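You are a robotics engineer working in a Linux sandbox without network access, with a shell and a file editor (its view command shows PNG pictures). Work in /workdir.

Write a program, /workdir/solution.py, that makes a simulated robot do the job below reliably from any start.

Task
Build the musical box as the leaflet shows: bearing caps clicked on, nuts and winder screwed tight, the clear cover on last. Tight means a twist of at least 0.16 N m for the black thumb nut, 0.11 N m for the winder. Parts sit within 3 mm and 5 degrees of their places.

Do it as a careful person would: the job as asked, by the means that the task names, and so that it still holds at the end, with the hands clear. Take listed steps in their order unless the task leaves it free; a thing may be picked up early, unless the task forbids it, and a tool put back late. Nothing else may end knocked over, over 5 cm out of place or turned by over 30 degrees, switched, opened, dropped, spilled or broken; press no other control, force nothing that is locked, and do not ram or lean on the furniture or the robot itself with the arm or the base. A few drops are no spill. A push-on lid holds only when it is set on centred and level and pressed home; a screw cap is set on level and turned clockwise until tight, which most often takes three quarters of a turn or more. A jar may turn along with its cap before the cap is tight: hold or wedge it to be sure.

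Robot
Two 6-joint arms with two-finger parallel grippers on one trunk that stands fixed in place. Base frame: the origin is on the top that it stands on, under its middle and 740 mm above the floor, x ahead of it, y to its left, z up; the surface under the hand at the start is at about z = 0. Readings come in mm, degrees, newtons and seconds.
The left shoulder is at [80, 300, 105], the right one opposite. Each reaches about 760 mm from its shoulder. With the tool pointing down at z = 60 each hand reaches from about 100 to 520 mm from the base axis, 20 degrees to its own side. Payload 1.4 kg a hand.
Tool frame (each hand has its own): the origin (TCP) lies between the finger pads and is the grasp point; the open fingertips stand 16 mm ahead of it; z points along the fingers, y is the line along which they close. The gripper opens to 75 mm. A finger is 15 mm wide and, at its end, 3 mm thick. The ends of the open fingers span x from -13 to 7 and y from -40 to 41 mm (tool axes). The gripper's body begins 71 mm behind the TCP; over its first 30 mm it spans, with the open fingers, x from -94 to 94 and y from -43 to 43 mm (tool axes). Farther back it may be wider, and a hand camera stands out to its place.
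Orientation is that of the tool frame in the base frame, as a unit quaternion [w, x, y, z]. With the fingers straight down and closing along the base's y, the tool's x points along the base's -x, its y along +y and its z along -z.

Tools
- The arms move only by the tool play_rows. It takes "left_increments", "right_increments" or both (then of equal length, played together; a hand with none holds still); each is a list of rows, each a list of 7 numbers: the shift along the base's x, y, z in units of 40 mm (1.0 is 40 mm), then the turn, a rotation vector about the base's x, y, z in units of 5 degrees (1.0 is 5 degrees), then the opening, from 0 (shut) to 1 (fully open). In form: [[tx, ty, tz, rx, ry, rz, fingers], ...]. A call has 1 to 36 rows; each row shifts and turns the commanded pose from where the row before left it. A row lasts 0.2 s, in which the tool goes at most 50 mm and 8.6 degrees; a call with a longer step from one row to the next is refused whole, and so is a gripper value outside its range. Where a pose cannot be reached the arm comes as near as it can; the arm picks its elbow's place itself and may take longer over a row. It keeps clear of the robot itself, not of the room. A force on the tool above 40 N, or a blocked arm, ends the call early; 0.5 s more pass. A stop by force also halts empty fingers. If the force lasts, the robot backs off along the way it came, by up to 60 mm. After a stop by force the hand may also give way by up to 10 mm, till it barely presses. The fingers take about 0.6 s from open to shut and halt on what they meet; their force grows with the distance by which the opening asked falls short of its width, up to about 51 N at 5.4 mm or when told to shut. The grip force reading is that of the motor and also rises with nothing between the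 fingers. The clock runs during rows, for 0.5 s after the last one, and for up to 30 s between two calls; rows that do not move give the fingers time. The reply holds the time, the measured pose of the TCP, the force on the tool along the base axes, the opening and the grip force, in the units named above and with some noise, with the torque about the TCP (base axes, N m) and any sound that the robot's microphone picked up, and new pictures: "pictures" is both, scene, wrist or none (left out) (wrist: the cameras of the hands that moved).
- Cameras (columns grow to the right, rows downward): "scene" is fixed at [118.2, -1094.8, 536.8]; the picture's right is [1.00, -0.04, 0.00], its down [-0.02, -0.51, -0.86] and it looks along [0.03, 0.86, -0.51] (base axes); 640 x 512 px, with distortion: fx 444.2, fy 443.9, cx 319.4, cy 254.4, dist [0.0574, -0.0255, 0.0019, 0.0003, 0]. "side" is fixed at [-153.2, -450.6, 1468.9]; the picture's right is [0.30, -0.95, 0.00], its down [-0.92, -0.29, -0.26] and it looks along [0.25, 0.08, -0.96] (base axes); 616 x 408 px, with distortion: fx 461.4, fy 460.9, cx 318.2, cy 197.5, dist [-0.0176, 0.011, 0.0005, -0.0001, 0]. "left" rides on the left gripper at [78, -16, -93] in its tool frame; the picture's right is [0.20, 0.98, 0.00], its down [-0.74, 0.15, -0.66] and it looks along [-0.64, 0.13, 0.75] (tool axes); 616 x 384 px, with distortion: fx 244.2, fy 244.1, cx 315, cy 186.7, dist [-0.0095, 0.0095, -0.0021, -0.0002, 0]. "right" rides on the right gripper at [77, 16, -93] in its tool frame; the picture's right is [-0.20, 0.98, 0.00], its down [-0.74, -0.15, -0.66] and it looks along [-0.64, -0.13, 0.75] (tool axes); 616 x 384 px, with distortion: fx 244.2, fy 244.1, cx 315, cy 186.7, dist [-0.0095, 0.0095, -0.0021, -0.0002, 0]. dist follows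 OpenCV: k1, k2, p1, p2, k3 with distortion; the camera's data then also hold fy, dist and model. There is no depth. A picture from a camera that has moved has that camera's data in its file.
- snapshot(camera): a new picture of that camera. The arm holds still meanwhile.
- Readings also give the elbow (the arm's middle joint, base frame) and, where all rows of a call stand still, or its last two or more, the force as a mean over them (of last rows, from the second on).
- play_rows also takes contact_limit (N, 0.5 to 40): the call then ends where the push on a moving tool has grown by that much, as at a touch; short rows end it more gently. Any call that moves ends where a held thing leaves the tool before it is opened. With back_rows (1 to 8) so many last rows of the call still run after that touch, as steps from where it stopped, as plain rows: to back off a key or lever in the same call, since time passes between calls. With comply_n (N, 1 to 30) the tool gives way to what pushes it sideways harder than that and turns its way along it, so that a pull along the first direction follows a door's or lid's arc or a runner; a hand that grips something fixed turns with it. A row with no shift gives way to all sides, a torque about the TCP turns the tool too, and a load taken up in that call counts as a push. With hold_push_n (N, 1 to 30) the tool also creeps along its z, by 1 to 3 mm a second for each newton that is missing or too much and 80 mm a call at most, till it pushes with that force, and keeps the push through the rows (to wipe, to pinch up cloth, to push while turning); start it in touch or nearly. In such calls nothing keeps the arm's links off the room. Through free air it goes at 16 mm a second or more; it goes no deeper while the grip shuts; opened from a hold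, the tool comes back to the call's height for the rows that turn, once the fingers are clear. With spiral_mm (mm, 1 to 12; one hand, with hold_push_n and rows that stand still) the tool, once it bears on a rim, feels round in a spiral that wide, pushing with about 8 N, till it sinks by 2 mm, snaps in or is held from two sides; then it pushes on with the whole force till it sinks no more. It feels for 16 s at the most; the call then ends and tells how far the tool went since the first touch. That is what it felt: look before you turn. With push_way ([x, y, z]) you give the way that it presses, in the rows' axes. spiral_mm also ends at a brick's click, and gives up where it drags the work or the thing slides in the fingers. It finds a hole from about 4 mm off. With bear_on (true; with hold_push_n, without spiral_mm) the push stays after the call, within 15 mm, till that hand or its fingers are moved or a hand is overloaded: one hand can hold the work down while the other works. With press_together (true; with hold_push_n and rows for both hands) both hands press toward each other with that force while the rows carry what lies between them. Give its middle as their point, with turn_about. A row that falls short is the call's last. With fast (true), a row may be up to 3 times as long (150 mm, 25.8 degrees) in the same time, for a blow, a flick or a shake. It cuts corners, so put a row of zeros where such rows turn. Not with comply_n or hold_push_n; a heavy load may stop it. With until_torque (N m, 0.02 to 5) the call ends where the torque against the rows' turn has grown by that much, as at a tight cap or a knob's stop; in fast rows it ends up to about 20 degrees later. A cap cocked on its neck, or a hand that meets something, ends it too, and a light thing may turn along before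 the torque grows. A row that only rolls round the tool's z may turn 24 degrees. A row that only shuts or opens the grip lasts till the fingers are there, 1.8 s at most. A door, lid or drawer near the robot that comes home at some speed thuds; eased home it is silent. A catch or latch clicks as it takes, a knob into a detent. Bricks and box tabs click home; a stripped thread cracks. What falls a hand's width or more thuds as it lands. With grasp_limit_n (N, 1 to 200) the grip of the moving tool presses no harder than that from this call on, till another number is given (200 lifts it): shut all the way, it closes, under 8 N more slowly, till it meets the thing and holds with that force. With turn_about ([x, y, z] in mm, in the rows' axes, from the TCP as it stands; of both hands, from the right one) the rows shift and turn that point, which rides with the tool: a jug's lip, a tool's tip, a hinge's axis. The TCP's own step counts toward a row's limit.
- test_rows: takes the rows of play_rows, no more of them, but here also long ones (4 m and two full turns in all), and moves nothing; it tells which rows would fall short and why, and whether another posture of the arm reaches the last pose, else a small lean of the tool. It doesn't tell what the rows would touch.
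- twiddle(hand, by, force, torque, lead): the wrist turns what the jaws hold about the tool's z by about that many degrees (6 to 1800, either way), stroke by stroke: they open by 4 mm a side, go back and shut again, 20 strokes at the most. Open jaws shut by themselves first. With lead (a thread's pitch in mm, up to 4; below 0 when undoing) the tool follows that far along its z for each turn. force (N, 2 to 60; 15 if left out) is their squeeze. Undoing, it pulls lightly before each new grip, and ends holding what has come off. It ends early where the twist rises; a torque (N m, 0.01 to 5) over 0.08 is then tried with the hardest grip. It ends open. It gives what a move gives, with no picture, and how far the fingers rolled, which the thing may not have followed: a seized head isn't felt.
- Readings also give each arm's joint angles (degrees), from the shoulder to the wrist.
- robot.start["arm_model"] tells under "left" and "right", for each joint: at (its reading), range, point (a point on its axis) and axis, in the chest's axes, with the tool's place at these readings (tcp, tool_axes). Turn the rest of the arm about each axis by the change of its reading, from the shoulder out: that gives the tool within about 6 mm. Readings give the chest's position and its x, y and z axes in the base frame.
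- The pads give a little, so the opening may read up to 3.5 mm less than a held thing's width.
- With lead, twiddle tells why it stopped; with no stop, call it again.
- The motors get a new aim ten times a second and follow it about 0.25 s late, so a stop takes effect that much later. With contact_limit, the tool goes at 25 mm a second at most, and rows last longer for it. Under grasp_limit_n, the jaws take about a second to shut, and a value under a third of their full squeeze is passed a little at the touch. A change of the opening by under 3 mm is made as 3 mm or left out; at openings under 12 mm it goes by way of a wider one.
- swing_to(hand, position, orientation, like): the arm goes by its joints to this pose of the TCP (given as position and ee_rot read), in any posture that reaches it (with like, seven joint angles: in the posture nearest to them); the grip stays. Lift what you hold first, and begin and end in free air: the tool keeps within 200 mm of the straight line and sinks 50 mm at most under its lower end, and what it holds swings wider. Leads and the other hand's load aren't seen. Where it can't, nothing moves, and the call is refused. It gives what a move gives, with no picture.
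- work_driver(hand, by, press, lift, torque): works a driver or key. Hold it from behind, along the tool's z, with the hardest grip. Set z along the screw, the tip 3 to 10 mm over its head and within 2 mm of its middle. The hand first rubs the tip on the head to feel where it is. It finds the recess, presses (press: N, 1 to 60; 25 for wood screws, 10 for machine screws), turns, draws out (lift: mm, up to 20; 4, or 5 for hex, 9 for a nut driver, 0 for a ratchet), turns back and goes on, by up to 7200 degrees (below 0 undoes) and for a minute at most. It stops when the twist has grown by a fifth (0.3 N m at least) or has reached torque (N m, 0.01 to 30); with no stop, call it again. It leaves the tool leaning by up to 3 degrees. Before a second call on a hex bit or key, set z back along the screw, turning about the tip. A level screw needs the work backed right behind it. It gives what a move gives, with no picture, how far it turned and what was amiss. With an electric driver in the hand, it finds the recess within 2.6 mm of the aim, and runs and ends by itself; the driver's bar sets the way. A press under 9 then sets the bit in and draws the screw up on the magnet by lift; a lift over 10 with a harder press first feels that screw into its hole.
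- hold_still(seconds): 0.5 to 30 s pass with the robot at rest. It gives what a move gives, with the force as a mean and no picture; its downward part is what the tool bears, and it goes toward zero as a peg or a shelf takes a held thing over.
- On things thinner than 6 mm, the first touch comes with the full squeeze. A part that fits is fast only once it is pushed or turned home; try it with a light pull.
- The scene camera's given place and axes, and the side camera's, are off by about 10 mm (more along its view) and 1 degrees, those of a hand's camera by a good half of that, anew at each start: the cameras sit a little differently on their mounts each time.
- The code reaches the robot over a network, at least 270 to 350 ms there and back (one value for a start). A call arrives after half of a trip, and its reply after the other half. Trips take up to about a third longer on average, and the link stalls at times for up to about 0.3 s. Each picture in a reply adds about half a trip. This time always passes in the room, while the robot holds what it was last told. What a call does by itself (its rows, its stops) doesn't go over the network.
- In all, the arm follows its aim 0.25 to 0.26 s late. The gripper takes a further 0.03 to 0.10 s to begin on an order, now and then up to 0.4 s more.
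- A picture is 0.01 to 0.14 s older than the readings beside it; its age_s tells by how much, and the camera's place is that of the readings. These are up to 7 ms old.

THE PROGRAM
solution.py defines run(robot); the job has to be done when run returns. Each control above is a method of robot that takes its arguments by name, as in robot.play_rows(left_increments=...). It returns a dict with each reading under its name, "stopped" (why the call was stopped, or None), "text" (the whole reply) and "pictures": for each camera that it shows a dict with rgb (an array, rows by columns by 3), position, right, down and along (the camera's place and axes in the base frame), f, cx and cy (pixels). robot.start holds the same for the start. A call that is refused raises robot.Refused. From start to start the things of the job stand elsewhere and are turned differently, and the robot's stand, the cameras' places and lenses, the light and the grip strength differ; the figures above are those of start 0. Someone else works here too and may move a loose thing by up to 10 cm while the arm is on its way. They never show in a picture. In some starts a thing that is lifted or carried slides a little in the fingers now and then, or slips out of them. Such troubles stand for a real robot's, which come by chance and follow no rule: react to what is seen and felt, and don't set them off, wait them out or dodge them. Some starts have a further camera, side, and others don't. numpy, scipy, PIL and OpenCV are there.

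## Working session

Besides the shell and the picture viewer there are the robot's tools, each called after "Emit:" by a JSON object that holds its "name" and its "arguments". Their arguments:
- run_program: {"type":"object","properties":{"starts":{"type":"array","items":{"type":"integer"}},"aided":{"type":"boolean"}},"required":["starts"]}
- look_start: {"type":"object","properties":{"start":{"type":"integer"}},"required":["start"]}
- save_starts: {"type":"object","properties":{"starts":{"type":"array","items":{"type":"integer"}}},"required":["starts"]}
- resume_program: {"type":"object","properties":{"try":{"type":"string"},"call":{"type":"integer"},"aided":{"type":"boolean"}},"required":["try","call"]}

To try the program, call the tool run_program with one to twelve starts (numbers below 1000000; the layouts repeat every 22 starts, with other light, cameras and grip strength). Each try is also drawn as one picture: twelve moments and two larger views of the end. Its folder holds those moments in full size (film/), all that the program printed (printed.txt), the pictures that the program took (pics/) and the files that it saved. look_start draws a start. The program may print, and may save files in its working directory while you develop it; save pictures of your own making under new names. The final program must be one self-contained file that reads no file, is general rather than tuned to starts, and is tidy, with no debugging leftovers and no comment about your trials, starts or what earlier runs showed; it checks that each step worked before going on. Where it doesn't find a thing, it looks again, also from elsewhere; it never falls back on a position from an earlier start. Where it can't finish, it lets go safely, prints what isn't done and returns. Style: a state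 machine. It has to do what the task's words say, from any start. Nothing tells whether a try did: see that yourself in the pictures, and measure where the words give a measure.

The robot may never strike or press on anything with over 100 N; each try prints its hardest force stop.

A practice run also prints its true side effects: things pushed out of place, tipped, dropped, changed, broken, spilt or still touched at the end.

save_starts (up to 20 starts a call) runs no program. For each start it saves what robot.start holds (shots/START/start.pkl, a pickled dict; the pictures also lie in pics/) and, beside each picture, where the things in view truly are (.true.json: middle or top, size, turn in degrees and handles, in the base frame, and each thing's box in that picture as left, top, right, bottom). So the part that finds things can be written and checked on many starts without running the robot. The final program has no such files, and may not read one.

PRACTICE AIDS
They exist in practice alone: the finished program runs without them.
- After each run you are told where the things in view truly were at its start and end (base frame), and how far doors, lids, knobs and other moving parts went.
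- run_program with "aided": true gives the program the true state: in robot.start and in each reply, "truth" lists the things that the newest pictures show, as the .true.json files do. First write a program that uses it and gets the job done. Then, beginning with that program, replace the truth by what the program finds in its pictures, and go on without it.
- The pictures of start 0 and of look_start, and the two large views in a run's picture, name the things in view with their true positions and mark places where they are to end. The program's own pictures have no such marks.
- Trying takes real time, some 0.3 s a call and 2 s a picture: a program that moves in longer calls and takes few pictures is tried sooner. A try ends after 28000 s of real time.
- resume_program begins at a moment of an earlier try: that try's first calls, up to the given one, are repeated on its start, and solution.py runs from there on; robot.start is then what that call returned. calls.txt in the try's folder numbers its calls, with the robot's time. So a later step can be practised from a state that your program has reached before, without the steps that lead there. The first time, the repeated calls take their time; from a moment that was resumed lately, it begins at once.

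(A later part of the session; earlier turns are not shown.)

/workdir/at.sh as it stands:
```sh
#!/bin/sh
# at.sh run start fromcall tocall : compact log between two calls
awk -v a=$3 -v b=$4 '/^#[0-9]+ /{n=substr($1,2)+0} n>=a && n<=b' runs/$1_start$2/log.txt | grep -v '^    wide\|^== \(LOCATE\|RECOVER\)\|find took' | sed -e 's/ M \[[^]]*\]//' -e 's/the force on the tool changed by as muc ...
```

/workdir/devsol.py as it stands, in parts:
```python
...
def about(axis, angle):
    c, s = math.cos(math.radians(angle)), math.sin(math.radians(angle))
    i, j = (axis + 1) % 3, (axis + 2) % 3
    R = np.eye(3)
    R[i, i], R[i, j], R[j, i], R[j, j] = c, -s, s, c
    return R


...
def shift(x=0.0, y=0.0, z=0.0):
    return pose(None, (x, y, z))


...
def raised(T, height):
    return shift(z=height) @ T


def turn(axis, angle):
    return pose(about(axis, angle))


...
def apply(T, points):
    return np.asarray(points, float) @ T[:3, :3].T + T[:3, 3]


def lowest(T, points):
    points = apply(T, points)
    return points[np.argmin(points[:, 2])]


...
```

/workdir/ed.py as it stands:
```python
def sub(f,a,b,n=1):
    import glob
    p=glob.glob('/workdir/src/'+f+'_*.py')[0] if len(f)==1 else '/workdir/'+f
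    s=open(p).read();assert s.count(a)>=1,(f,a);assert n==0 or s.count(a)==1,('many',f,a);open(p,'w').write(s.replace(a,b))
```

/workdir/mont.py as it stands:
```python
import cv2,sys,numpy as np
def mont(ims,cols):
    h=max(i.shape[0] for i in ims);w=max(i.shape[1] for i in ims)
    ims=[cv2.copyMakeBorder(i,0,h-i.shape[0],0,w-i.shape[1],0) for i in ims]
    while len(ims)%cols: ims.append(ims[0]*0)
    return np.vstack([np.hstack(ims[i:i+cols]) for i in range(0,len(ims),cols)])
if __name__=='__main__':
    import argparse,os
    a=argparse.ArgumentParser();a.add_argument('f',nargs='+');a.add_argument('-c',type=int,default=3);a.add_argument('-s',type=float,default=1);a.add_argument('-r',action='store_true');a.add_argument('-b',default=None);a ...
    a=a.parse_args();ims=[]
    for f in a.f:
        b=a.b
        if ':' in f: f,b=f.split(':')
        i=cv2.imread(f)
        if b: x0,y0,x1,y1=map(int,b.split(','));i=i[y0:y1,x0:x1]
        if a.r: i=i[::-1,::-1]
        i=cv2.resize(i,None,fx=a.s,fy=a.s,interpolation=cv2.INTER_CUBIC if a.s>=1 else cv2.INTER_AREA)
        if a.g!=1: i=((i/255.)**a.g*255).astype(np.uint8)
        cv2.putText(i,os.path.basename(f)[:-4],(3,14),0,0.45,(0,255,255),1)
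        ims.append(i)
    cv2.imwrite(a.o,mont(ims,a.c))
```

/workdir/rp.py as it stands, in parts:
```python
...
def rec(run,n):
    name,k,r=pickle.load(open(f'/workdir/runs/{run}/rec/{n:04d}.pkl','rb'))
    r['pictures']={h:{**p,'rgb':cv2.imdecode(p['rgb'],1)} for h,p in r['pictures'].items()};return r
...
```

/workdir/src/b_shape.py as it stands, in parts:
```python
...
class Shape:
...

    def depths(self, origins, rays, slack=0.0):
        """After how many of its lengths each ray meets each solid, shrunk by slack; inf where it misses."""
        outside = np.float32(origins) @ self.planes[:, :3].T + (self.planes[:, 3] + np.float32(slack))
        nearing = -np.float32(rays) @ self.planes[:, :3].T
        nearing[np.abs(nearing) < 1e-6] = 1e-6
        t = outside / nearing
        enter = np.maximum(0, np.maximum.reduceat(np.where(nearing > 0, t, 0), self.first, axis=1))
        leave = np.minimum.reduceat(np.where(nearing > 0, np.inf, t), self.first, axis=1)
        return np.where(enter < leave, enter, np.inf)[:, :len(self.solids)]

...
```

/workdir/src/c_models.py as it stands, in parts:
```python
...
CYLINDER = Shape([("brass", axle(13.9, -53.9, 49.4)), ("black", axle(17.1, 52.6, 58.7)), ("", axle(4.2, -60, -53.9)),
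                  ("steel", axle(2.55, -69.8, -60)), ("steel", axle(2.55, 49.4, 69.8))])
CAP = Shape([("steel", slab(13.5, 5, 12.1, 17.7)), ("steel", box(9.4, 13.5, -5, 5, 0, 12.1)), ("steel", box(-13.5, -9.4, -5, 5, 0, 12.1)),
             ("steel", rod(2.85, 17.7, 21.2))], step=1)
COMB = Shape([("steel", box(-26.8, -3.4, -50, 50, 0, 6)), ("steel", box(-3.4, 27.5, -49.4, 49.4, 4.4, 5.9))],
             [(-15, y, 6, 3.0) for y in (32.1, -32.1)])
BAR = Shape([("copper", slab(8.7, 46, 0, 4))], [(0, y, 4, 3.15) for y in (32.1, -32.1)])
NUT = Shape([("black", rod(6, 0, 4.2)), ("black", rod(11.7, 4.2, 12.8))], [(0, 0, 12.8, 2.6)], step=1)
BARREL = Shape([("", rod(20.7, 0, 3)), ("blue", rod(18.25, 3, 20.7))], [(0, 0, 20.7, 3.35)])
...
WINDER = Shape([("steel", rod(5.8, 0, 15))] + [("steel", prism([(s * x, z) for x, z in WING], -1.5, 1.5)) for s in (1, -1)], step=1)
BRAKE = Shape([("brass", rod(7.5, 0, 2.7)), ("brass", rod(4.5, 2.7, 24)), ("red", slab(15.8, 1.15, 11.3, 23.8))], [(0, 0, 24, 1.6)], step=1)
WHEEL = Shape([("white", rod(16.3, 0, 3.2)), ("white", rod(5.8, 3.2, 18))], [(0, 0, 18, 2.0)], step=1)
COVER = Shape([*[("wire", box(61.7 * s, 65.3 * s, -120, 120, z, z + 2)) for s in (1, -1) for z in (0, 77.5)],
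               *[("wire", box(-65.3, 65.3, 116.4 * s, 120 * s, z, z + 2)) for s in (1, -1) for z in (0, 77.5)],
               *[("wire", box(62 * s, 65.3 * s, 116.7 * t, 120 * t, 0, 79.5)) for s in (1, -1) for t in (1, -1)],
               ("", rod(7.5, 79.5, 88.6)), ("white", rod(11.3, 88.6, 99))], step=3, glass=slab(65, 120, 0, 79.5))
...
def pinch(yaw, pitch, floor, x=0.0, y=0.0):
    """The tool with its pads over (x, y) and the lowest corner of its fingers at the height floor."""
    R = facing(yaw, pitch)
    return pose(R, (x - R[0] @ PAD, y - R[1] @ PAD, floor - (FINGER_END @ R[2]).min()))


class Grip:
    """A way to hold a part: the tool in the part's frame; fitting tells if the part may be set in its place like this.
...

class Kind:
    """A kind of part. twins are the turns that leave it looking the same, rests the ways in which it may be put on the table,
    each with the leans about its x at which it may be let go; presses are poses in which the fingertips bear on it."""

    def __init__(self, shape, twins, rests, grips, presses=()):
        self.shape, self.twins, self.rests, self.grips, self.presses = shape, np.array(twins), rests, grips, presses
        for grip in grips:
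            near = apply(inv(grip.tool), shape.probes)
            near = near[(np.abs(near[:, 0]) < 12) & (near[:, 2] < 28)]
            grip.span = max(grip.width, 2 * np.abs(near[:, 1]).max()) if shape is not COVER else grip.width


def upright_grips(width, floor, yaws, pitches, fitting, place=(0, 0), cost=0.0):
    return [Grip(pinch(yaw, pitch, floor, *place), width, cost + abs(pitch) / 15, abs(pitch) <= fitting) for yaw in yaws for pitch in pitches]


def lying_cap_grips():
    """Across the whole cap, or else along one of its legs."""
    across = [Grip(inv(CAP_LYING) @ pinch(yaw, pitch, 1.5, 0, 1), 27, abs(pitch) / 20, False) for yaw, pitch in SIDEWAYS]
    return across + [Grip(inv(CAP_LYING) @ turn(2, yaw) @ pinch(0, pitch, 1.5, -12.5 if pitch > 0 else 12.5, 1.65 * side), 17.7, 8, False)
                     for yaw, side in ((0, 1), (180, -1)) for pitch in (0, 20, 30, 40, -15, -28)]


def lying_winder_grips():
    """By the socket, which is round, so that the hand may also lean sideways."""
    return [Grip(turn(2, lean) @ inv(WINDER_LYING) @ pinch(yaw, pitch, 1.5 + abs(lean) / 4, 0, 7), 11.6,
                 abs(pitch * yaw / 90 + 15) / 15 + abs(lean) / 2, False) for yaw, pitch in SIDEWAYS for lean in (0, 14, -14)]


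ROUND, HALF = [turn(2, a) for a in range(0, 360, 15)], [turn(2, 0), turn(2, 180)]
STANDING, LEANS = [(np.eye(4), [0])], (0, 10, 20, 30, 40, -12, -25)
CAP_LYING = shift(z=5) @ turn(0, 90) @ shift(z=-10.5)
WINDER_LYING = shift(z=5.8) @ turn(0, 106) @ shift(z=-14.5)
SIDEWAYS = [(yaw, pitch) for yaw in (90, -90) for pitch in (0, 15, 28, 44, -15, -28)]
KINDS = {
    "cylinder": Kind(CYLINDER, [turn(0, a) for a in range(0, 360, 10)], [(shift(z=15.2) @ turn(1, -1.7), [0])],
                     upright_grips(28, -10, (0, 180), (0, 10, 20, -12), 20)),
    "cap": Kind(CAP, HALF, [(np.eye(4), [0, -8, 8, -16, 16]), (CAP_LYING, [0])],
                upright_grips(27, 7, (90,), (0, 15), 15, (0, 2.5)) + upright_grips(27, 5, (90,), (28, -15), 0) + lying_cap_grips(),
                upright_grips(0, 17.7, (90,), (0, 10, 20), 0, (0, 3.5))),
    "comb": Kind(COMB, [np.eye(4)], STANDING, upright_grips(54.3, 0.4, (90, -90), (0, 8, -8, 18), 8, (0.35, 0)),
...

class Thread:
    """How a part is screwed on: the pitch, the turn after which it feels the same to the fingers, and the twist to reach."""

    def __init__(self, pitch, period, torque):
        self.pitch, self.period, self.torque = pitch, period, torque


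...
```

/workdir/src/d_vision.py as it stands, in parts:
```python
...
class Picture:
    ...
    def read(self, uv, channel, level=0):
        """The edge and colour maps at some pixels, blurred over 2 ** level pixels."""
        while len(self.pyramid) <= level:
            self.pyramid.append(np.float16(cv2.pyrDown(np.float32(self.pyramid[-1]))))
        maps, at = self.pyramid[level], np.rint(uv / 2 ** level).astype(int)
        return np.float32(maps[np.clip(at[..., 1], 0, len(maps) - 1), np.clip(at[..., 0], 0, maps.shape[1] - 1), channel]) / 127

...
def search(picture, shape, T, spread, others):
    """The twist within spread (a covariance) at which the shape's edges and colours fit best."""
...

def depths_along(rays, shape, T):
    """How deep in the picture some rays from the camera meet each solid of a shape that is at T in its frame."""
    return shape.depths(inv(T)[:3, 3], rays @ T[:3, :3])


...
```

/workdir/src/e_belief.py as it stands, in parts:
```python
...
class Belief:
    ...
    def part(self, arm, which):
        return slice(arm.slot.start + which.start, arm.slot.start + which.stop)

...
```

View /workdir/v/a.png

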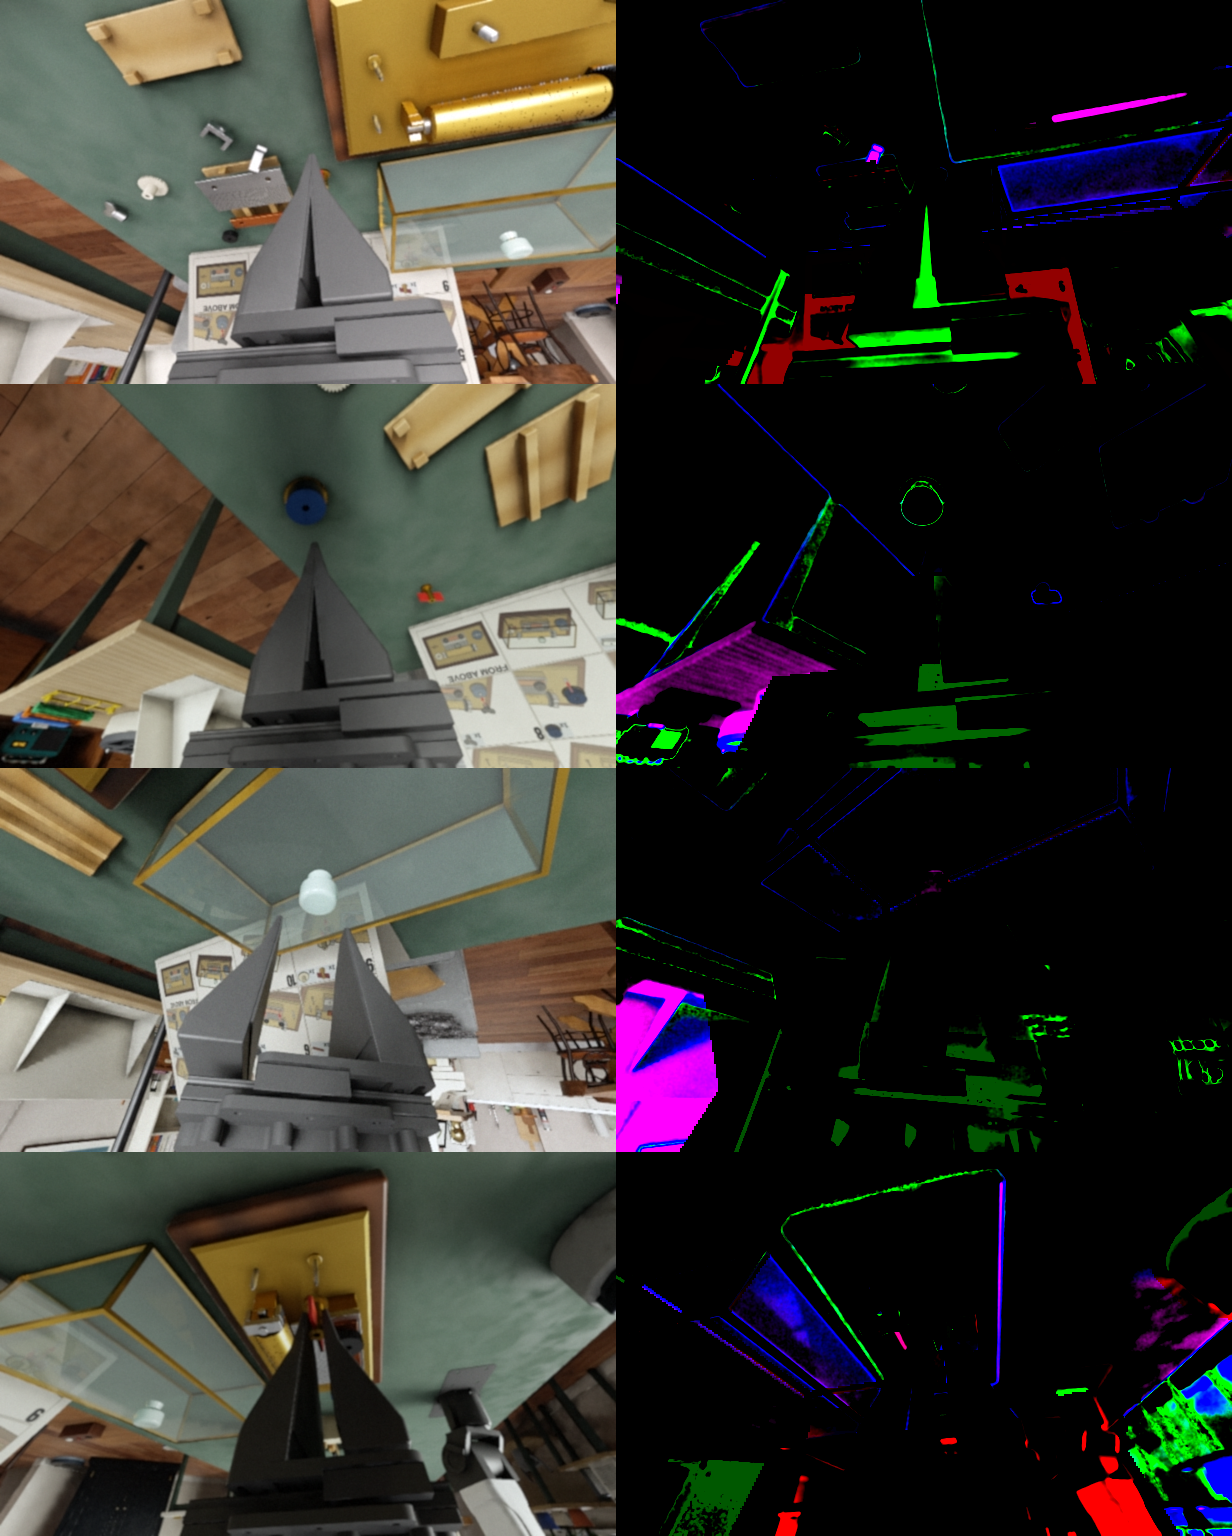

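```bash
cd /workdir; for s in 24 27; do grep -B7 "fell short" runs/017_start$s/log.txt | grep -v wide | cut -c1-420; echo; done; grep -h -o "the held thing.*" runs/017_start*/log.txt | cut -c1-200 | sort | uniq -c; python - <<'E'
exec(open('/workdir/rp.py').read())
print(rec('017_start30',191)['stopped']);print(rec('017_start30',191)['text'][:300]);print(rec('017_start30',191)['text'][-400:])
E
tail -30 runs/017_start27/log.txt | cut -c1-200; cat runs/017_start27/printed.txt | tail
```

```text
#441 t1284 r n15 [ -96.  -251.1  -38.8  -27.5   34.   -83.8] pictu=wrist -> p [160.0, -304.5, 54.8] F [-0.9, -1.1, -0.6] M [-0.01, 0.0, -0.02] gap 46.7 0.2  
    meas wheel sup 0.84 share 1.00 surp 0.7 [0.78 1.   0.98] [-1.85 -0.44  0.6  -0.01  0.11 -1.06]
    meas cylinder rest sup 0.67 share 0.56 surp 1.3 [0.95 0.98 0.91] [-0.32 -0.21  1.06 -0.17 -0.09  0.41]
#442 t1286 r n2 [ -3.9  -2.7 -11.2   0.    0.3  -1. ] pictu=wrist -> p [155.0, -307.0, 45.7] F [0.1, 0.1, 0.2] M [-0.02, 0.02, -0.02] gap 46.7 0.0  
    meas wheel sup 0.84 share 1.00 surp 1.5 [0.74 1.   0.94] [-0.31 -0.24  0.13  0.08  0.08  0.05]
#443 t1288 r n2 [ 0.9 -0.4 -3.2  0.2 -0.1  0.1]  -> p [155.9, -308.2, 41.9] F [0.6, 0.8, 0.8] M [0.01, 0.0, -0.02] gap 46.7 0.2  
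#444 t1289 r n5 [ -0.3   0.8 -15.9   0.2  -0.1   0.2] conta=5.0 -> p [155.9, -308.3, 29.3] F [-0.1, -0.1, 0.7] M [0.02, 0.01, 0.0] gap 46.7 0.0  right hand out of reach, approached as far as the arm can: row 4 (row 4: the arm would meet the robot's body; short by 4.0 mm and 0.0 degrees)
!! SETBACK the arm fell short @ play < probe < take < grasp

   leg right 15 [156. -40.   0.] part at [ 162.99 -214.54    5.03] cpu 5.5
== GRASP cap  [call 102, setbacks 1, cpu 105, rss 245]
#106 t285 r n9 [ -3.4   6.1   1.2 -31.4 -27.1  -3.3] pictu=wrist -> p [153.6, -203.1, 47.9] F [0.1, -1.7, 1.3] M [-0.01, 0.01, -0.03] gap 41.1 0.0  
    meas cap sup 0.68 share 0.87 surp 2.4 [0.83 1.   0.65] [ 1.15  1.65 -3.07 -0.51  0.27 -0.48]
#107 t287 r n3 [ -0.7  -1.4 -15.2   1.    0.1   0. ] pictu=wrist -> p [153.2, -203.7, 33.5] F [-0.9, -0.2, 0.1] M [-0.01, -0.05, 0.0] gap 41.1 0.1  
    meas cap sup 0.65 share 0.87 surp 1.9 [0.78 1.   0.55] [ 0.15  0.76  0.03 -0.63 -0.06 -0.24]
#108 t289 r n7 [ -0.7  -0.8 -22.4   0.6   0.2   0.1] conta=5.0 pictu=wrist -> p [152.7, -203.4, 23.5] F [-0.3, -0.3, 0.5] M [0.0, -0.02, 0.0] gap 41.1 0.0  right hand out of reach, approached as far as the arm can: row 4 (row 4: the arm would meet the robot's body; short by 3.0 mm and 0.0 degrees)
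!! SETBACK the arm fell short @ play < probe < feel_table < take < grasp

      2 the held thing left the tool; the commanded pose is now th 
      5 the held thing left the tool; the commanded pose is now the 
      1 the held thing left the tool; the commanded pose is now the heard: thud
stopped in row 4 (right hand): the held thing left the tool; the commanded pose is now the measured one
t: 480.8
left_position: [175.0, 464.4, 170.4]
left_ee_rot: [0.029, -0.46, 0.887, 0.017]
left_ft_force: [0.7, -0.5, -0.1]
left_torque: [0.01, 0.0, -0.03]
left_finger_gap: 37.1
left_grasp_force: 0.0
left_joint angles: [-54.9, -8.7, 0.0, 101.6, 83.1, 90.2, -0.1]
left_elbow: [49.0, 283.9, 366.0]
right_p
r_gap: 0.0
right_grasp_force: 28.2
right_joint angles: [71.8, -8.4, 0.0, 102.1, 82.2, 89.9, -97.5]
right_elbow: [54.0, -316.9, 366.0]
right joints allow a turn about the tool's z of: [230.0, -10.0]
chest position: [-0.0, 0.1, 105.1]
chest axes: [[1.0, 0.0, 0.0], [0.0, 1.0, 0.0], [0.0, 0.0, 1.0]]
stopped in row 4 (right hand): the held thing left the tool; the commanded pose is now the measured one
== PLAN cap  [call 233, setbacks 9, cpu 140, rss 245]
   leg right 1 last part at [ 301.49 -100.48   51.99] cpu 0.8
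== GRASP cap  [call 233, setbacks 9, cpu 140, rss 245]
#234 t642 r n13 [ 25.5   4.7 -15.6   6.3  -9.8  79.3] pictu=wrist -> p [297.4, -100.1, 106.7] F [0.4, 0.7, -0.3] M [-0.02, 0.05, -0.01] gap 41.1 0.0  stops so far: 8, the hardest at 47 N
    meas cap sup 0.23 share 0.57 surp 2.4 [0.   0.96 0.33] [ 7.96  0.41  7.61  0.45 -0.05  6.15]
!! SETBACK it is not where it was @ watch < take < grasp
== RECOVER cap  [call 234, setbacks 10, cpu 141, rss 245]
== LOCATE cap  [call 234, setbacks 10, cpu 141, rss 245]
#235 t646 r n9 [-23.3 -18.4  21.4  -7.4   6.7 -49.7] pictu=wrist -> p [274.8, -117.1, 128.7] F [-0.5, -0.6, -0.5] M [0.02, 0.0, 0.01] gap 41.1 0.1  stops so far: 8, the hardest at 47 N
  find took 1 s
#236 t650 r n6 [-45.4   5.7  59.6   4.   -9.4 -30.3] pictu=wrist -> p [229.8, -111.5, 186.5] F [0.0, -0.5, 0.2] M [0.01, -0.01, 0.0] gap 41.1 0.1  stops so far: 8, the hardest at 47 N
#237 t653 r n9 [ 44.4 -54.2   0.9   1.6   0.8  60.2] pictu=wrist -> p [272.8, -166.1, 188.2] F [-0.1, 0.2, -0.4] M [-0.04, 0.03, 0.02] gap 41.1 0.1  stops so far: 8, the hardest at 47 N
#239 t660 r n22 [-293.1 -252.8  -18.     1.     9.  -167.5] pictu=wrist -> p [-19.9, -419.0, 171.8] F [0.1, -0.2, 0.7] M [-0.03, 0.03, -0.01] gap 0.0 28.8  stops so far: 8, the hardest at 47 N
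#241 t664 r n8 [119.4 -18.9  -1.6   0.1   0.3  49.8] pictu=wrist -> p [101.3, -437.1, 170.4] F [-0.8, -0.2, -0.4] M [-0.02, 0.0, -0.01] gap 0.0 28.7  stops so far: 8, the hardest at 47 N
#243 t667 r n8 [89.7 78.7 -0.2  0.2 -0.  50. ] pictu=wrist -> p [190.2, -358.6, 169.6] F [0.3, -0.6, 1.1] M [0.02, 0.02, -0.02] gap 0.0 28.5  stops so far: 8, the hardest at 47 N
#245 t670 r n8 [ -1.3 121.4   0.6  -0.1  -0.1  50.2] pictu=wrist -> p [187.2, -237.2, 169.8] F [0.1, -0.3, -0.5] M [0.0, 0.0, -0.01] gap 0.0 28.8  stops so far: 8, the hardest at 47 N
#247 t673 r n8 [-92.4  76.4   0.4   0.1   0.2  49.9] pictu=wrist -> p [96.5, -161.4, 169.4] F [-0.3, -1.3, -0.9] M [0.0, -0.02, 0.01] gap 0.0 28.5  stops so far: 8, the hardest at 47 N
#248 t676 r n7 [180.2 114.3 -34.2  -0.   -0.  -29.7] pictu=wrist -> p [276.6, -48.5, 134.9] F [-0.6, -0.9, 0.4] M [0.01, -0.01, 0.01] gap 0.0 28.6  stops so far: 8, the hardest at 47 N
#249 t678 r n5 [  97.5 -140.8    0.3   -0.    -0.1  -30.2] pictu=wrist -> p [373.4, -187.1, 138.0] F [-1.0, 0.3, 0.2] M [-0.03, 0.01, -0.05] gap 0.0 28.3  stops so far: 8, the hardest at 47 N
#250 t680 r n6 [   7.3 -202.4   -2.8    0.2   -0.1  -35. ] pictu=wrist -> p [379.5, -390.3, 136.0] F [0.0, 0.0, 0.6] M [0.01, 0.03, 0.0] gap 0.0 28.7  stops so far: 8, the hardest at 47 N
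#251 t683 r n7 [-131.3 -184.4   -0.8    0.4    0.2  -40. ] pictu=wrist -> p [247.4, -574.0, 134.3] F [0.5, -0.3, -0.4] M [-0.04, -0.01, -0.02] gap 0.0 28.9  stops so far: 8, the hardest at 47 N
  find took 8 s
#252 t692 r n4 [-72.7 110.2  35.7   0.6  -0.9 -21.9]  -> p [178.5, -465.1, 169.9] F [0.0, -0.6, 1.3] M [-0.02, 0.0, 0.01] gap 0.0 28.7  stops so far: 8, the hardest at 47 N
#253 t696 l n14 [  64.2 -238.8   -0.1    1.2    0.6 -101.8] pictu=wrist -> p [239.1, 225.3, 170.0] F [0.4, -0.9, 0.2] M [-0.02, 0.02, -0.01] gap 0.0 38.6  stops so far: 8, the hardest at 47 N
#254 t699 l n7 [-90.  -96.8   0.2   0.2   0.1 -40.3] pictu=wrist -> p [146.0, 129.1, 171.3] F [-0.1, 0.1, 0.5] M [0.0, 0.01, -0.03] gap 0.0 38.8  stops so far: 8, the hardest at 47 N
  find took 1 s
!! SETBACK it is not to be found @ locate
== RECOVER cap  [call 254, setbacks 11, cpu 156, rss 245]
== FINISH cap  [call 254, setbacks 11, cpu 156, rss 245]
#255 t705 l n18 [ 28.7 334.7  -1.3  -1.1  -0.1 142.3]  -> p [176.5, 463.7, 168.7] F [-0.3, 0.0, -1.0] M [0.0, 0.01, 0.0] gap 0.0 38.9  stops so far: 8, the hardest at 47 N
setback at call 55 set_down cap it slipped out of the fingers
setback at call 108 grasp cap the arm fell short
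setback at call 234 grasp cap it is not where it was
setback at call 254 locate cap it is not to be found
Not done: cap, cap, comb, bar, nut, nut, barrel, winder, brake, wheel, cover. Stopped at the cap: it is not to be found.
```

```bash
cd /workdir; cat > e2.py <<'E'
from ed import sub
sub('b','''    def depths(self, origins, rays, slack=0.0):''','''    def depths(self, origins, rays, slack=0.0, glass=False):''')
sub('b','''np.inf)[:, :len(self.solids)]''','''np.inf)[:, :None if glass else len(self.solids)]''')
sub('d','''def depths_along(rays, shape, T):''','''def depths_along(rays, shape, T, glass=False):''')
sub('d','''rays @ T[:3, :3])''','''rays @ T[:3, :3], 0, glass)''')
s=open('src/c_models.py').read();i=s.index('class Kind:');j=s.index('class Thread:')
s=s[:i]+'''class Kind:
    """A kind of part. twins are the turns that leave it looking the same, rests the ways in which it may be put on the table,
    each with the leans about its x at which it may be let go, and falls the other ways in which it may come to lie.

    grips suit its rests; pinches (middle, direction, width) are all the places where two fingers can hold it;
    presses are poses in which the fingertips bear on it."""

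    def __init__(self, shape, twins, rests, falls, grips, pinches, presses=()):
        self.shape, self.twins, self.rests, self.grips, self.pinches, self.presses = shape, np.array(twins), rests, grips, pinches, presses
        self.lies = [rest for rest, _ in rests] + [raised(T, -lowest(T, shape.corners)[2]) for T in falls]
        for grip in grips:
            near = apply(inv(grip.tool), shape.probes)
            near = near[(np.abs(near[:, 0]) < 12) & (near[:, 2] < 28)]
            grip.span = max(grip.width, 2 * np.abs(near[:, 1]).max()) if shape is not COVER else grip.width


def upright_grips(width, floor, yaws, pitches, fitting, place=(0, 0), cost=0.0):
    return [Grip(pinch(yaw, pitch, floor, *place), width, cost + abs(pitch) / 15, abs(pitch) <= fitting) for yaw in yaws for pitch in pitches]


def lying_cap_grips():
    """Across the whole cap, or else along one of its legs."""
    across = [Grip(inv(CAP_LYING) @ pinch(yaw, pitch, 1.5, 0, 1), 27, abs(pitch) / 20, False)
              for yaw in (90, -90) for pitch in (0, 15, 28, 44, -15, -28)]
    return across + [Grip(inv(CAP_LYING) @ turn(2, yaw) @ pinch(0, pitch, 1.5, -12.5 if pitch > 0 else 12.5, 1.65 * side), 17.7, 8, False)
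                     for yaw, side in ((0, 1), (180, -1)) for pitch in (0, 20, 30, 40, -15, -28)]


def all_round(height, width):
    return [((0, 0, height), about(2, yaw)[:, 1], width) for yaw in range(0, 180, 15)]


ROUND, HALF, OVER = [turn(2, a) for a in range(0, 360, 15)], [turn(2, 0), turn(2, 180)], turn(0, 180)
STANDING, LEANS = [(np.eye(4), [0])], (0, 10, 20, 30, 40, -12, -25)
CAP_LYING = shift(z=5) @ turn(0, 90) @ shift(z=-10.5)
WINDER_LYING = shift(z=5.8) @ turn(0, 106) @ shift(z=-14.5)
KINDS = {
    "cylinder": Kind(CYLINDER, [turn(0, a) for a in range(0, 360, 10)], [(shift(z=15.2) @ turn(1, -1.7), [0])], [],
                     upright_grips(28, -10, (0, 180), (0, 10, 20, -12), 20), [((x, 0, 0), Y, 28) for x in (0, -30, 28)]),
    "cap": Kind(CAP, HALF, [(np.eye(4), [0, -8, 8, -16, 16]), (CAP_LYING, [0])], [turn(1, 90), turn(1, 162)],
                upright_grips(27, 7, (90,), (0, 15), 15, (0, 2.5)) + upright_grips(27, 5, (90,), (28, -15), 0) + lying_cap_grips(),
                [((0, 0, 10), X, 27), ((0, 0, 15), Y, 10), ((11.5, 0, 9), Y, 10), ((12.5, 0, 8.85), Z, 17.7), ((11.45, 0, 2), X, 4.1)],
                upright_grips(0, 17.7, (90,), (0, 10, 20), 0, (0, 3.5))),
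    "comb": Kind(COMB, [np.eye(4)], STANDING, [OVER], upright_grips(54.3, 0.4, (90, -90), (0, 8, -8, 18), 8, (0.35, 0)),
                 [((0.35, y, 4.5), X, 54.3) for y in (0, 32, -32)] + [((-19, y, 3), Z, 6) for y in (0, 44, -44)],
                 upright_grips(0, 6, (0, 20, -20, 180), (0, 10, 20), 0, (-17, 0))),
    "bar": Kind(BAR, HALF + [T @ shift(z=4) @ OVER for T in HALF], STANDING, [turn(1, 90)],
                upright_grips(17.4, -1.8, (90,), (0, 8, -8, 18), 8) + upright_grips(17.4, 0.3, (90,), (0, 8, -8), 8, cost=1),
                [((0, y, 2), X, 17.4) for y in (0, 20, 36)] + [((0, y, 2), Z, 4) for y in (0, 22, 41)],
                upright_grips(0, 4, (0, 20, -20), (0, 10, 20), 0)),
    "nut": Kind(NUT, ROUND, STANDING, [turn(0, 90), OVER], upright_grips(22.5, 3.5, (0,), LEANS, 12),
                [((0, 0, 8.5), Y, 22.5), ((0, 0, 6.4), Z, 12.8)]),
    "barrel": Kind(BARREL, ROUND, STANDING, [turn(0, 98), OVER], upright_grips(36, 7, (0,), LEANS, 12),
                   [((0, 0, 13), Y, 36), ((0, 0, 1.5), Y, 41.4), ((8, 0, 10.35), Z, 20.7)]),
    "winder": Kind(WINDER, HALF, STANDING, [WINDER_LYING], upright_grips(31.6, 13, (90,), (0, 15, -15), 15),
                   all_round(7, 11.6) + [((0, 0, 22), X, 31.6)]),
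    "brake": Kind(BRAKE, HALF, STANDING, [turn(0, 97), OVER], upright_grips(9, 9, (0,), LEANS, 12),
                  all_round(1.35, 15) + [((0, 0, 13), Y, 9), ((0, 0, 17.5), X, 31.6), ((0, 0, 12), Z, 24)]),
    "wheel": Kind(WHEEL, ROUND, STANDING, [turn(0, 125), OVER], upright_grips(11.6, 5.5, (0,), LEANS, 12),
                  [((0, 0, 12), Y, 11.6), ((0, 0, 1.6), Y, 32.6), ((0, 0, 9), Z, 18)]),
    "cover": Kind(COVER, HALF, STANDING, [], upright_grips(22, 85, range(0, 180, 15), (0, 10, 20, 30), 30), all_round(93, 22)),
}


'''+s[j:]
open('src/c_models.py','w').write(s)
E
python e2.py; grep -n "FALLEN_WINDER\|SIDEWAYS\|skewed\|way_back\|origin" src/* | cut -c1-120
```

```text
src/b_shape.py:80:    def depths(self, origins, rays, slack=0.0, glass=False):
src/b_shape.py:82:        outside = np.float32(origins) @ self.planes[:, :3].T + (self.planes[:, 3] + np.float32(slack))
src/f_arm.py:66:    def play(self, readings=(), rest=1, look=False, origin=None, then=None, **options):
src/f_arm.py:69:        The rows count from the origin, or else from where the tool is. Returns why it was stopped, if i
src/f_arm.py:70:        way = [self.reading if origin is None else origin, *readings]
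src/g_plan.py:255:def skewed(body, kind):
src/g_plan.py:288:def way_back(room, body, origin):
src/g_plan.py:291:    if room.freedom(arm, origin @ inv(body.T)) > 2 and abs(Bulk(arm, origin @ inv(body.T), arm.gap, bo
src/g_plan.py:292:        return Leg(arm, arm.grasp, np.eye(4), False, origin, origin)
src/g_plan.py:316:        if body.holder or not self.solve(odd=[leg.grip for leg in itertools.islice(picks(room, body, R
src/g_plan.py:381:    for leg in itertools.chain(picks(room, body, HALF, FALLEN_WINDER.grips), picks(room, body, HALF[:1
src/j_hands.py:235:        origin, stops = None, 0
src/j_hands.py:240:            stopped = arm.play(stroke, origin=origin, until_torque=thread.torque if stops else SNUG, 
src/j_hands.py:252:            if arm.play(back, 2, origin=None if stopped else stroke[-1], then=0, fast=True):
src/j_hands.py:254:            origin = back[-1]
src/k_job.py:25:        self.part = self.leg = self.arm = self.origin = None
src/k_job.py:140:                self.hands.set_down(part, way_back(self.room, part, self.origin))
src/k_job.py:145:        self.origin = self.part.T
src/k_job.py:231:                    self.hands.set_down(arm.load, way_back(self.room, arm.load, self.origin))
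```

```bash
cd /workdir; cat > st2.py <<'E'
import re,glob,sys
for f in sorted(glob.glob('runs/%s_start*/log.txt'%sys.argv[1])):
    L=open(f).read().split('\n');cur=None
    for i,l in enumerate(L):
        if l.startswith('=='):
            if cur and cur[1]: print(cur[0],' '.join(cur[1]))
            cur=[f[5:-8].replace('start','')+' '+l.split()[2]+'@'+l.split('call ')[1].split(',')[0],[]] if l.startswith('== INSERT') and (len(sys.argv)<3 or l.split()[2] in sys.argv[2:]) else None
        elif cur and l.startswith('#') and i+1<len(L) and L[i+1].strip().startswith('off'):
            o=[float(x) for x in re.search(r'\[(.*)\]',L[i+1])[1].split()]
            t='S' if 'spira' in l else 'c'+re.search(r'conta=(\d+)',l)[1] if 'conta=' in l else 'g'
            if 'pictu' in l or t=='g': cur[1]=[] if not any(x[0]=='S' for x in cur[1]) and o[2]>9 and 'pictu' in l else cur[1];continue
            cur[1].append('%s%s%s(%.1f %.1f %.1f)'%(t,'!' if 'STOP' in l else '','*' if 'heard' in l else '',*o))
        elif cur and l.startswith('!!'): cur[1].append(l[11:30])
E
python st2.py '01[5-7]' | cut -c1-200
```

```text
015_0 cylinder@29 c6(-0.5 -0.2 5.3) c6!(0.1 1.2 0.1)
015_0 cap@69 c6(-0.1 1.1 6.9) c6!*(-0.4 0.8 0.7) c14!(-0.2 0.6 0.4) c25!(0.1 0.0 -0.4) c37!(0.3 -0.6 -4.8)
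015_1 cylinder@27 c6(0.9 0.6 5.8) c6!(0.1 0.8 -0.3)
015_1 cap@68 c6(-0.9 -0.4 7.5) c6!*(-0.5 0.0 0.3) c14!(-0.7 -0.2 0.0) c25!(-1.2 -1.0 -0.8) c37!(-1.2 -2.3 -3.7)
015_19 brake@28 c6(0.3 -0.1 22.2) c6!(-0.3 0.2 0.7)
015_19 wheel@44 c6(0.5 -0.8 17.1) c6!(0.2 0.4 -0.6)
015_19 cover@58 c6(-0.3 -0.0 8.8) c6!(-0.2 0.3 1.3)
015_2 barrel@28 c6!(1.6 -1.8 31.2) S!(0.6 0.3 0.6) c6!(1.3 -0.4 0.8)
015_2 winder@54 c6(-0.1 0.7 4.1) c6!(-0.1 0.8 3.9)
015_5 barrel@28 c6(0.7 0.4 27.1) c6!(0.9 -0.6 22.8) it does not go in @
015_5 barrel@37 c6(-0.2 1.3 25.5) c6!(-0.9 1.5 22.1) it does not go in @
015_5 barrel@43 c6(0.1 -0.3 25.8) c6!(-0.2 -0.3 23.1) it does not go in @
015_5 barrel@49 c6(-0.1 -0.6 26.4) c6!(-0.7 -0.3 23.0) it does not go in @
015_5 barrel@57 c6(-0.4 -0.4 25.0) c6!(0.3 -0.5 23.4) it does not go in @
015_5 barrel@62 c6(-0.7 0.6 27.0) c6!(-0.4 0.8 22.6) it does not go in @
015_5 barrel@70 c6(-0.0 -0.5 26.8) c6!(0.1 -0.1 0.9)
015_5 winder@93 c6!(-0.8 0.3 11.8) S!(0.5 -0.9 5.3) c6!(0.3 -1.1 5.1)
015_8 comb@28 c6(-0.2 -0.6 15.7) c6!(-0.6 -0.6 8.7)
015_8 bar@42 c6(0.7 -0.7 10.6) c6!(1.1 -1.1 0.1)
015_8 nut@58 c6(0.3 -0.1 6.1) c6!(0.2 -0.1 5.1)
017_22 cylinder@31 c6(1.0 0.5 5.3) c6!(0.3 1.4 -0.0)
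017_22 cap@124 c6(0.2 0.1 9.6) c6!(0.2 -0.5 1.2) c14!*(0.8 -0.5 0.2)
017_23 cylinder@33 c6(0.2 -0.5 5.7) c6!(-0.2 -0.9 -0.5)
017_23 cap@74 c6(-0.1 -0.4 8.0) c6!*(-0.7 -0.4 0.5)
017_23 cap@115 c6(-0.8 -0.4 7.3) c6!*(0.5 -0.1 -0.2)
017_23 comb@129 c6!(-0.3 0.7 20.3) S!(1.0 -0.1 8.6)
017_23 bar@164 c6(0.1 0.1 9.7) c6!(-0.2 0.0 0.4)
017_24 cylinder@31 c6!(1.9 -0.2 17.4) S!(1.0 -3.2 2.0) c6!(0.9 -3.5 1.8)
017_24 cap@96 c6(-0.3 0.1 7.0) c6!(-0.8 1.5 1.6) c14!*(-0.0 1.6 -0.1)
017_24 cap@124 c6(-0.6 0.1 8.7) c6!*(-0.7 -0.4 1.9)
017_24 comb@137 c6!(-0.1 -0.1 20.2) S(-1.9 0.4 18.5) c6!(-1.9 0.2 19.0) S(-1.3 -0.1 18.6) it does not go in @
017_24 comb@147 c6!(-0.7 -0.9 20.1) S(-3.4 -0.2 19.5) it does not go in @
017_24 comb@171 c6(0.9 0.2 17.1) c6(0.4 0.1 13.3)
017_24 bar@184 c6!(-0.6 -1.3 13.2) S(-2.8 -0.3 12.2) it does not go in @
017_24 bar@190 c6!(-0.2 -0.4 13.8) S(-3.0 -0.0 12.3) c6!(-2.8 -0.2 12.7) S(-3.9 -0.7 12.4) it does not go in @
017_24 bar@219 c6(-0.2 -0.6 10.3) c6!(0.1 -0.5 3.0)
017_24 nut@237 c6(-0.6 -0.2 5.0) c6!(-0.5 -0.1 4.9)
017_24 nut@286 c6(1.2 0.1 6.6) c6!(1.0 0.7 4.4)
017_24 barrel@335 it slipped out of t
017_24 barrel@352 c6(1.2 0.3 26.6) c6!(-0.9 1.3 23.2) S!(0.0 0.8 -0.1)
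017_24 winder@380 c6!(-0.7 -0.3 7.6) S(-1.6 -0.9 1.1)
017_24 brake@421 c6(0.4 0.8 23.2) c6!(0.4 0.3 1.3)
017_24 wheel@476 c6!(-0.4 -0.4 23.5) S!(-0.6 1.9 1.1)
017_24 cover@489 c6(-0.6 0.2 8.7) c6!(-1.2 -0.5 0.2)
017_25 cylinder@31 c6(0.1 0.3 5.1) c6!(0.1 0.5 -0.0)
017_25 cap@79 c6!(-1.8 -1.4 12.7) S!(-1.1 9.2 -21.2) c14!(-1.2 5.5 -21.5) c25!(-1.1 4.2 -22.1) c37(-0.5 -7.8 -26.0)
017_25 cap@179 c6(0.0 -0.2 8.1) c6!(1.3 -0.8 1.4) c14!*(1.0 -1.2 -0.3)
017_25 comb@216 c6!(0.4 -0.1 20.9) S(0.2 1.1 21.3) it does not go in @
017_25 comb@221 c6!(0.3 0.5 21.1) S(-0.6 -1.4 21.0) it does not go in @
017_25 comb@246 c6(0.8 -1.4 16.0)
017_25 bar@287 c6!(-0.3 -0.3 16.0) S(-0.3 -0.6 15.1) it does not go in @
017_25 bar@293 c6!(0.1 -0.3 16.1) S(-0.2 1.2 15.3) it does not go in @
017_25 bar@298 c6!(0.3 -0.7 16.6) S(-0.9 -0.3 15.9) it does not go in @
017_25 bar@306 c6!(-0.3 -0.1 16.2) S(-0.2 0.2 15.5) it does not go in @
017_25 bar@313 c6!(0.1 0.6 16.6) S(-0.3 -1.6 16.4) it does not go in @
017_25 bar@321 c6!(-0.4 -0.0 16.9) S(-0.3 -1.5 15.8) it does not go in @
017_25 bar@328 c6!(-0.4 0.6 17.0) S(-0.6 0.2 16.4) it does not go in @
017_25 bar@333 c6!(-0.3 0.2 17.0) S(0.1 -0.3 16.0) it does not go in @
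017_25 bar@345 c6!(-0.3 0.8 16.8) S(0.1 0.5 15.8) it does not go in @
017_26 cylinder@29 c6(-1.5 0.9 5.2) c6!(-0.9 0.6 0.3)
017_26 cap@58 c6(0.0 -0.1 6.0) c6!*(-0.7 -0.7 1.4)
017_26 cap@87 c6(-0.2 1.5 7.4) c6!*(-0.1 1.2 2.0)
017_26 comb@119 c6(1.0 0.6 16.5) c6(0.1 0.1 13.4)
017_26 bar@161 c6(-0.3 1.0 9.6) c6!(-0.1 0.6 0.9)
017_27 cylinder@31 c6(0.2 0.6 5.1) c6!(0.5 0.1 0.1)
017_27 cap@143 c6!(0.4 2.6 14.3) S(-1.7 2.9 10.7) c6!(-1.6 3.8 11.2) S!(0.4 2.5 -1.2) c14!(-0.5 2.4 -1.6) c25!(0.1 3.0 -2.6) c37!(-0.2 6.3 -3.9)
017_28 cylinder@32 c6(0.4 -0.2 4.0) c6!(0.3 0.3 -0.3)
017_28 cap@85 c6(-0.3 0.9 7.8) c6!*(-0.3 -0.5 1.2)
017_28 cap@119 c6(0.2 0.1 7.0) c6!*(0.1 -0.5 0.5)
017_28 comb@156 c6(0.4 -0.5 15.6)
017_28 bar@193 c6(0.5 -0.3 9.9) c6!(-0.4 0.2 2.7)
017_29 cylinder@30 c6(0.3 0.6 7.6) c6!(0.2 -0.3 -0.6)
017_30 cylinder@29 c6(-0.6 -0.1 5.9) c6!(0.3 -0.2 0.6)
017_30 cap@109 c6!(0.3 3.0 15.2) S(-3.9 2.6 11.3) c6!(-3.4 4.6 11.3) S(-3.6 3.9 10.5) it does not go in @
017_30 cap@119 c6!(-4.2 0.8 13.3) S(-4.5 1.7 12.2) it does not go in @
017_30 cap@127 c6(0.3 -0.1 8.6) c6!(0.2 0.1 2.3) c14!*(-0.3 1.1 1.0)
017_30 cap@187 it slipped out of t
017_30 cap@278 c6(0.4 -0.2 7.0) c6!(-0.0 -1.2 2.8) c14!*(-0.1 -0.7 1.6)
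017_30 comb@298 c6(0.3 -0.2 16.6) c6(0.5 -0.4 14.2)
017_30 bar@319 c6(-0.2 1.2 11.3) c6!(-0.4 0.4 3.1)
017_30 bar@337 c6(0.2 -0.1 10.8) c6!(0.4 -1.4 1.5)
017_30 bar@357 c6(-0.3 0.1 10.4) c6!(-0.4 0.8 3.3)
017_30 bar@373 c6(0.6 0.8 10.4) c6!(-0.5 1.2 3.4)
017_30 nut@388 c6(0.1 0.1 6.8) c6!(0.5 -0.3 5.2)
017_30 nut@430 c6(-0.7 -0.6 6.4) c6!(-0.6 -0.1 5.1)
017_30 barrel@466 c6(0.2 -0.5 26.4) c6!(-0.0 0.2 0.2)
017_31 cylinder@29 c6(-0.1 0.1 5.8) c6!(-0.1 0.3 0.8)
017_31 cap@84 c6(-0.4 -0.6 7.6) c6!*(-0.1 0.1 1.0)
017_31 cap@144 c6(-1.2 0.3 7.5) c6!*(-0.5 -0.0 1.4)
```

```bash
cd /workdir; W=230 ./at.sh 017 30 430 462 | grep -v 'meas\|off \[' | cut -c1-200 | tail -42
```

```text
 leg right * last part at [209.99 -500.46 29.22] cpu 0.0
== INSERT nut [call 430, setbacks 0]
#431 t1120 r n11 [20.1 308.2 57.6 3.6 -0.9 2.6] pic -> p [239.3, -190.8, 106.8] F [-0.1, -0.2, 0.1] gap 20.6 49.8 
#432 t1122 r n3 [-1.3 -1.5 -9.2 -0.1 -0.2 0.1] conta=8.0 pic -> p [236.9, -193.1, 99.2] F [0.2, 0.4, -0.2] gap 20.6 49.9 
#433 t1124 r n2 [1.4 0.5 -3.4 -0.1 -0.2 0.2] -> p [238.5, -192.0, 95.6] F [-0.7, -1.1, 0.1] gap 20.6 49.9 
#434 t1126 r n2 [-0.2 -0.6 0.2 -0. 0.2 -0.2] -> p [238.2, -192.5, 95.5] F [-0.2, 0.6, -0.3] gap 20.6 50.5 
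#435 t1127 r n5 [0.1 -0. -7.7 -0. 0.2 -0.2] conta=6.0 -> p [237.6, -193.2, 88.5] F [1.1, -0.5, 0.3] gap 20.6 49.8 
#436 t1129 r n5 [-0.1 0. -9.4 0. 0. 0.] conta=6.0 -> p [237.7, -192.7, 87.2] F [1.7, 0.6, 1.1] gap 20.6 49.2 STOP row 2 (right hand): contact
#437 t1130 r n2 [0. 0. 0. 0. 0. 0.] -> p [238.2, -193.2, 87.0] F [0.1, -0.8, -0.6] gap 27.8 0.1 
#438 t1132 r n3 [0.2 -0.1 30. -0. -0. -0.] pic -> p [238.0, -192.8, 116.4] F [0.9, -0.2, -0.9] gap 27.8 0.0 
== SCREW nut [call 438, setbacks 0]
#439 t1136 r n13 [-1.9 2.5 1.6 -2.9 -1.7 90.] pic -> p [238.0, -191.0, 119.2] F [0.4, 0.3, 1.0] gap 37.7 0.0 
#440 t1138 r n5 [-2.2 0.6 -18.4 -0.4 0. 0.7] conta=8.0 pic -> p [235.7, -191.1, 100.7] F [0.1, -0.7, 0.4] gap 37.7 0.0 
#441 t1140 r n4 [-0.2 0.8 -12.9 0. -0.2 -0.1] conta=5.0 -> p [235.1, -190.2, 88.6] F [0.8, -1.0, 0.3] gap 37.7 0.1 
#442 t1141 r n1 [0. 0. 0. 0. 0. 0.] -> p [235.4, -189.9, 87.9] F [-1.1, -1.3, -0.2] gap 20.6 50.3 
#443 t1153 r n31 [2.7 -5. 0.6 4. 5.2 -210.3] until=0.08 -> p [237.9, -195.6, 89.0] F [0.7, -0.1, 0.0] gap 37.7 0.1 
#444 t1157 r n14 [-2.6 4.5 -0.9 -4.3 -5.4 224.7] fast=True -> p [234.9, -190.0, 87.1] F [-0.5, -0.6, 0.0] gap 20.6 50.1 
#445 t1168 r n33 [2.5 -4.3 0.3 4.2 5.5 -225.1] until=0.08 -> p [237.9, -194.9, 87.3] F [0.1, -0.3, -0.9] gap 37.7 0.1 
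#446 t1172 r n14 [-2.5 4.3 -0.8 -4.2 -5.5 224.5] fast=True -> p [235.8, -190.8, 86.8] F [0.5, 0.7, 1.7] gap 20.6 49.9 
#447 t1184 r n32 [2.5 -4.3 0.3 4.1 5.5 -224.5] until=0.08 -> p [237.6, -194.9, 86.6] F [0.1, 0.6, 0.2] gap 37.7 0.0 
#448 t1187 r n14 [-2.5 4.3 -0.8 -4.2 -5.5 224.6] fast=True -> p [234.8, -190.1, 85.4] F [2.4, 1.2, 1.2] gap 20.6 50.3 
#449 t1200 r n32 [2.5 -4.3 0.3 4.1 5.5 -224.6] until=0.08 -> p [236.6, -194.5, 86.1] F [-0.1, 0.0, 0.3] gap 37.7 0.1 
#450 t1204 r n14 [-2.5 4.3 -0.8 -4.2 -5.5 224.8] fast=True -> p [235.0, -190.3, 85.6] F [0.5, 0.4, -0.4] gap 20.6 50.0 
#451 t1213 r n32 [2.5 -4.3 0.3 4.2 5.5 -224.8] until=0.08 -> p [237.7, -194.9, 86.5] F [0.6, 0.3, 0.8] gap 37.7 0.1 
#452 t1217 r n14 [-2.5 4.3 -0.8 -4.2 -5.5 224.5] fast=True -> p [235.0, -190.6, 84.7] F [0.0, 0.8, 0.3] gap 20.6 50.5 
#453 t1220 r n32 [2.5 -4.3 0.3 4.1 5.5 -224.5] until=0.08 -> p [237.3, -191.0, 83.4] F [1.0, -0.5, 1.2] gap 20.6 50.2 STOP row 10 (right hand): the torque grew by the amount asked; the commanded pose 
#454 t1222 r n1 [0. 0. 0. 0. 0. 0.] -> p [237.3, -190.7, 83.2] F [0.0, -0.3, 0.1] gap 37.7 0.0 
#455 t1224 r n6 [-1.3 0.2 1.7 -0.6 -1. 44.8] fast=True -> p [235.8, -191.1, 84.6] F [0.1, -0.7, 0.0] gap 20.6 49.9 
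#456 t1229 r n35 [2.1 -1.9 -1. 1.1 2.2 -80.] until=0.24 -> p [236.3, -191.5, 84.3] F [-0.8, 0.1, 0.1] gap 20.6 49.9 STOP row 9 (right hand): the torque grew by the amount asked; the commanded pose is 
#457 t1230 r n1 [0. 0. 0. 0. 0. 0.] -> p [236.2, -191.3, 84.2] F [0.6, 0.1, 0.5] gap 37.7 0.1 
#458 t1232 r n6 [-0.7 0.9 1.2 0.1 -1.6 45.1] fast=True -> p [235.8, -190.8, 85.4] F [0.8, 0.3, -0.4] gap 20.6 50.3 
#459 t1234 r n35 [2. -1.1 -1.6 1.1 2.4 -80.] until=0.24 -> p [236.0, -191.2, 85.4] F [0.0, 0.7, 0.2] gap 20.6 50.1 STOP row 3 (right hand): the torque grew by the amount asked; the commanded pose is 
#460 t1235 r n1 [0. 0. 0. 0. 0. 0.] -> p [236.1, -191.3, 85.4] F [0.5, 0.6, 0.2] gap 37.7 0.1 
#461 t1236 r n3 [0.2 -0.1 30. -0. -0. -0.] pic -> p [236.5, -190.9, 114.6] F [-0.6, 0.2, -0.6] gap 37.7 0.1 
== VERIFY nut [call 461, setbacks 0]
 insp nut sup 0.79 share 0.68 surp 0.5 [0.83 1. 0.21] [-0.31 -0.06 0.15 -0.41 0.07 -0.41]
 SITS True [0.26 -0.18 2.61] tilt 0.4
== NEXT_STEP barrel [call 461, setbacks 0]
== PLAN barrel [call 461, setbacks 0]
 leg right 0 last part at [102.56 -557.5 0.11] cpu 0.0
== GRASP barrel [call 461, setbacks 0]
#462 t1242 r n18 [-127.5 -371. -58.2 6.2 -4.3 -121.1] pic -> p [107.5, -562.3, 56.8] F [0.2, -0.1, -0.3] gap 55.7 0.1 
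```

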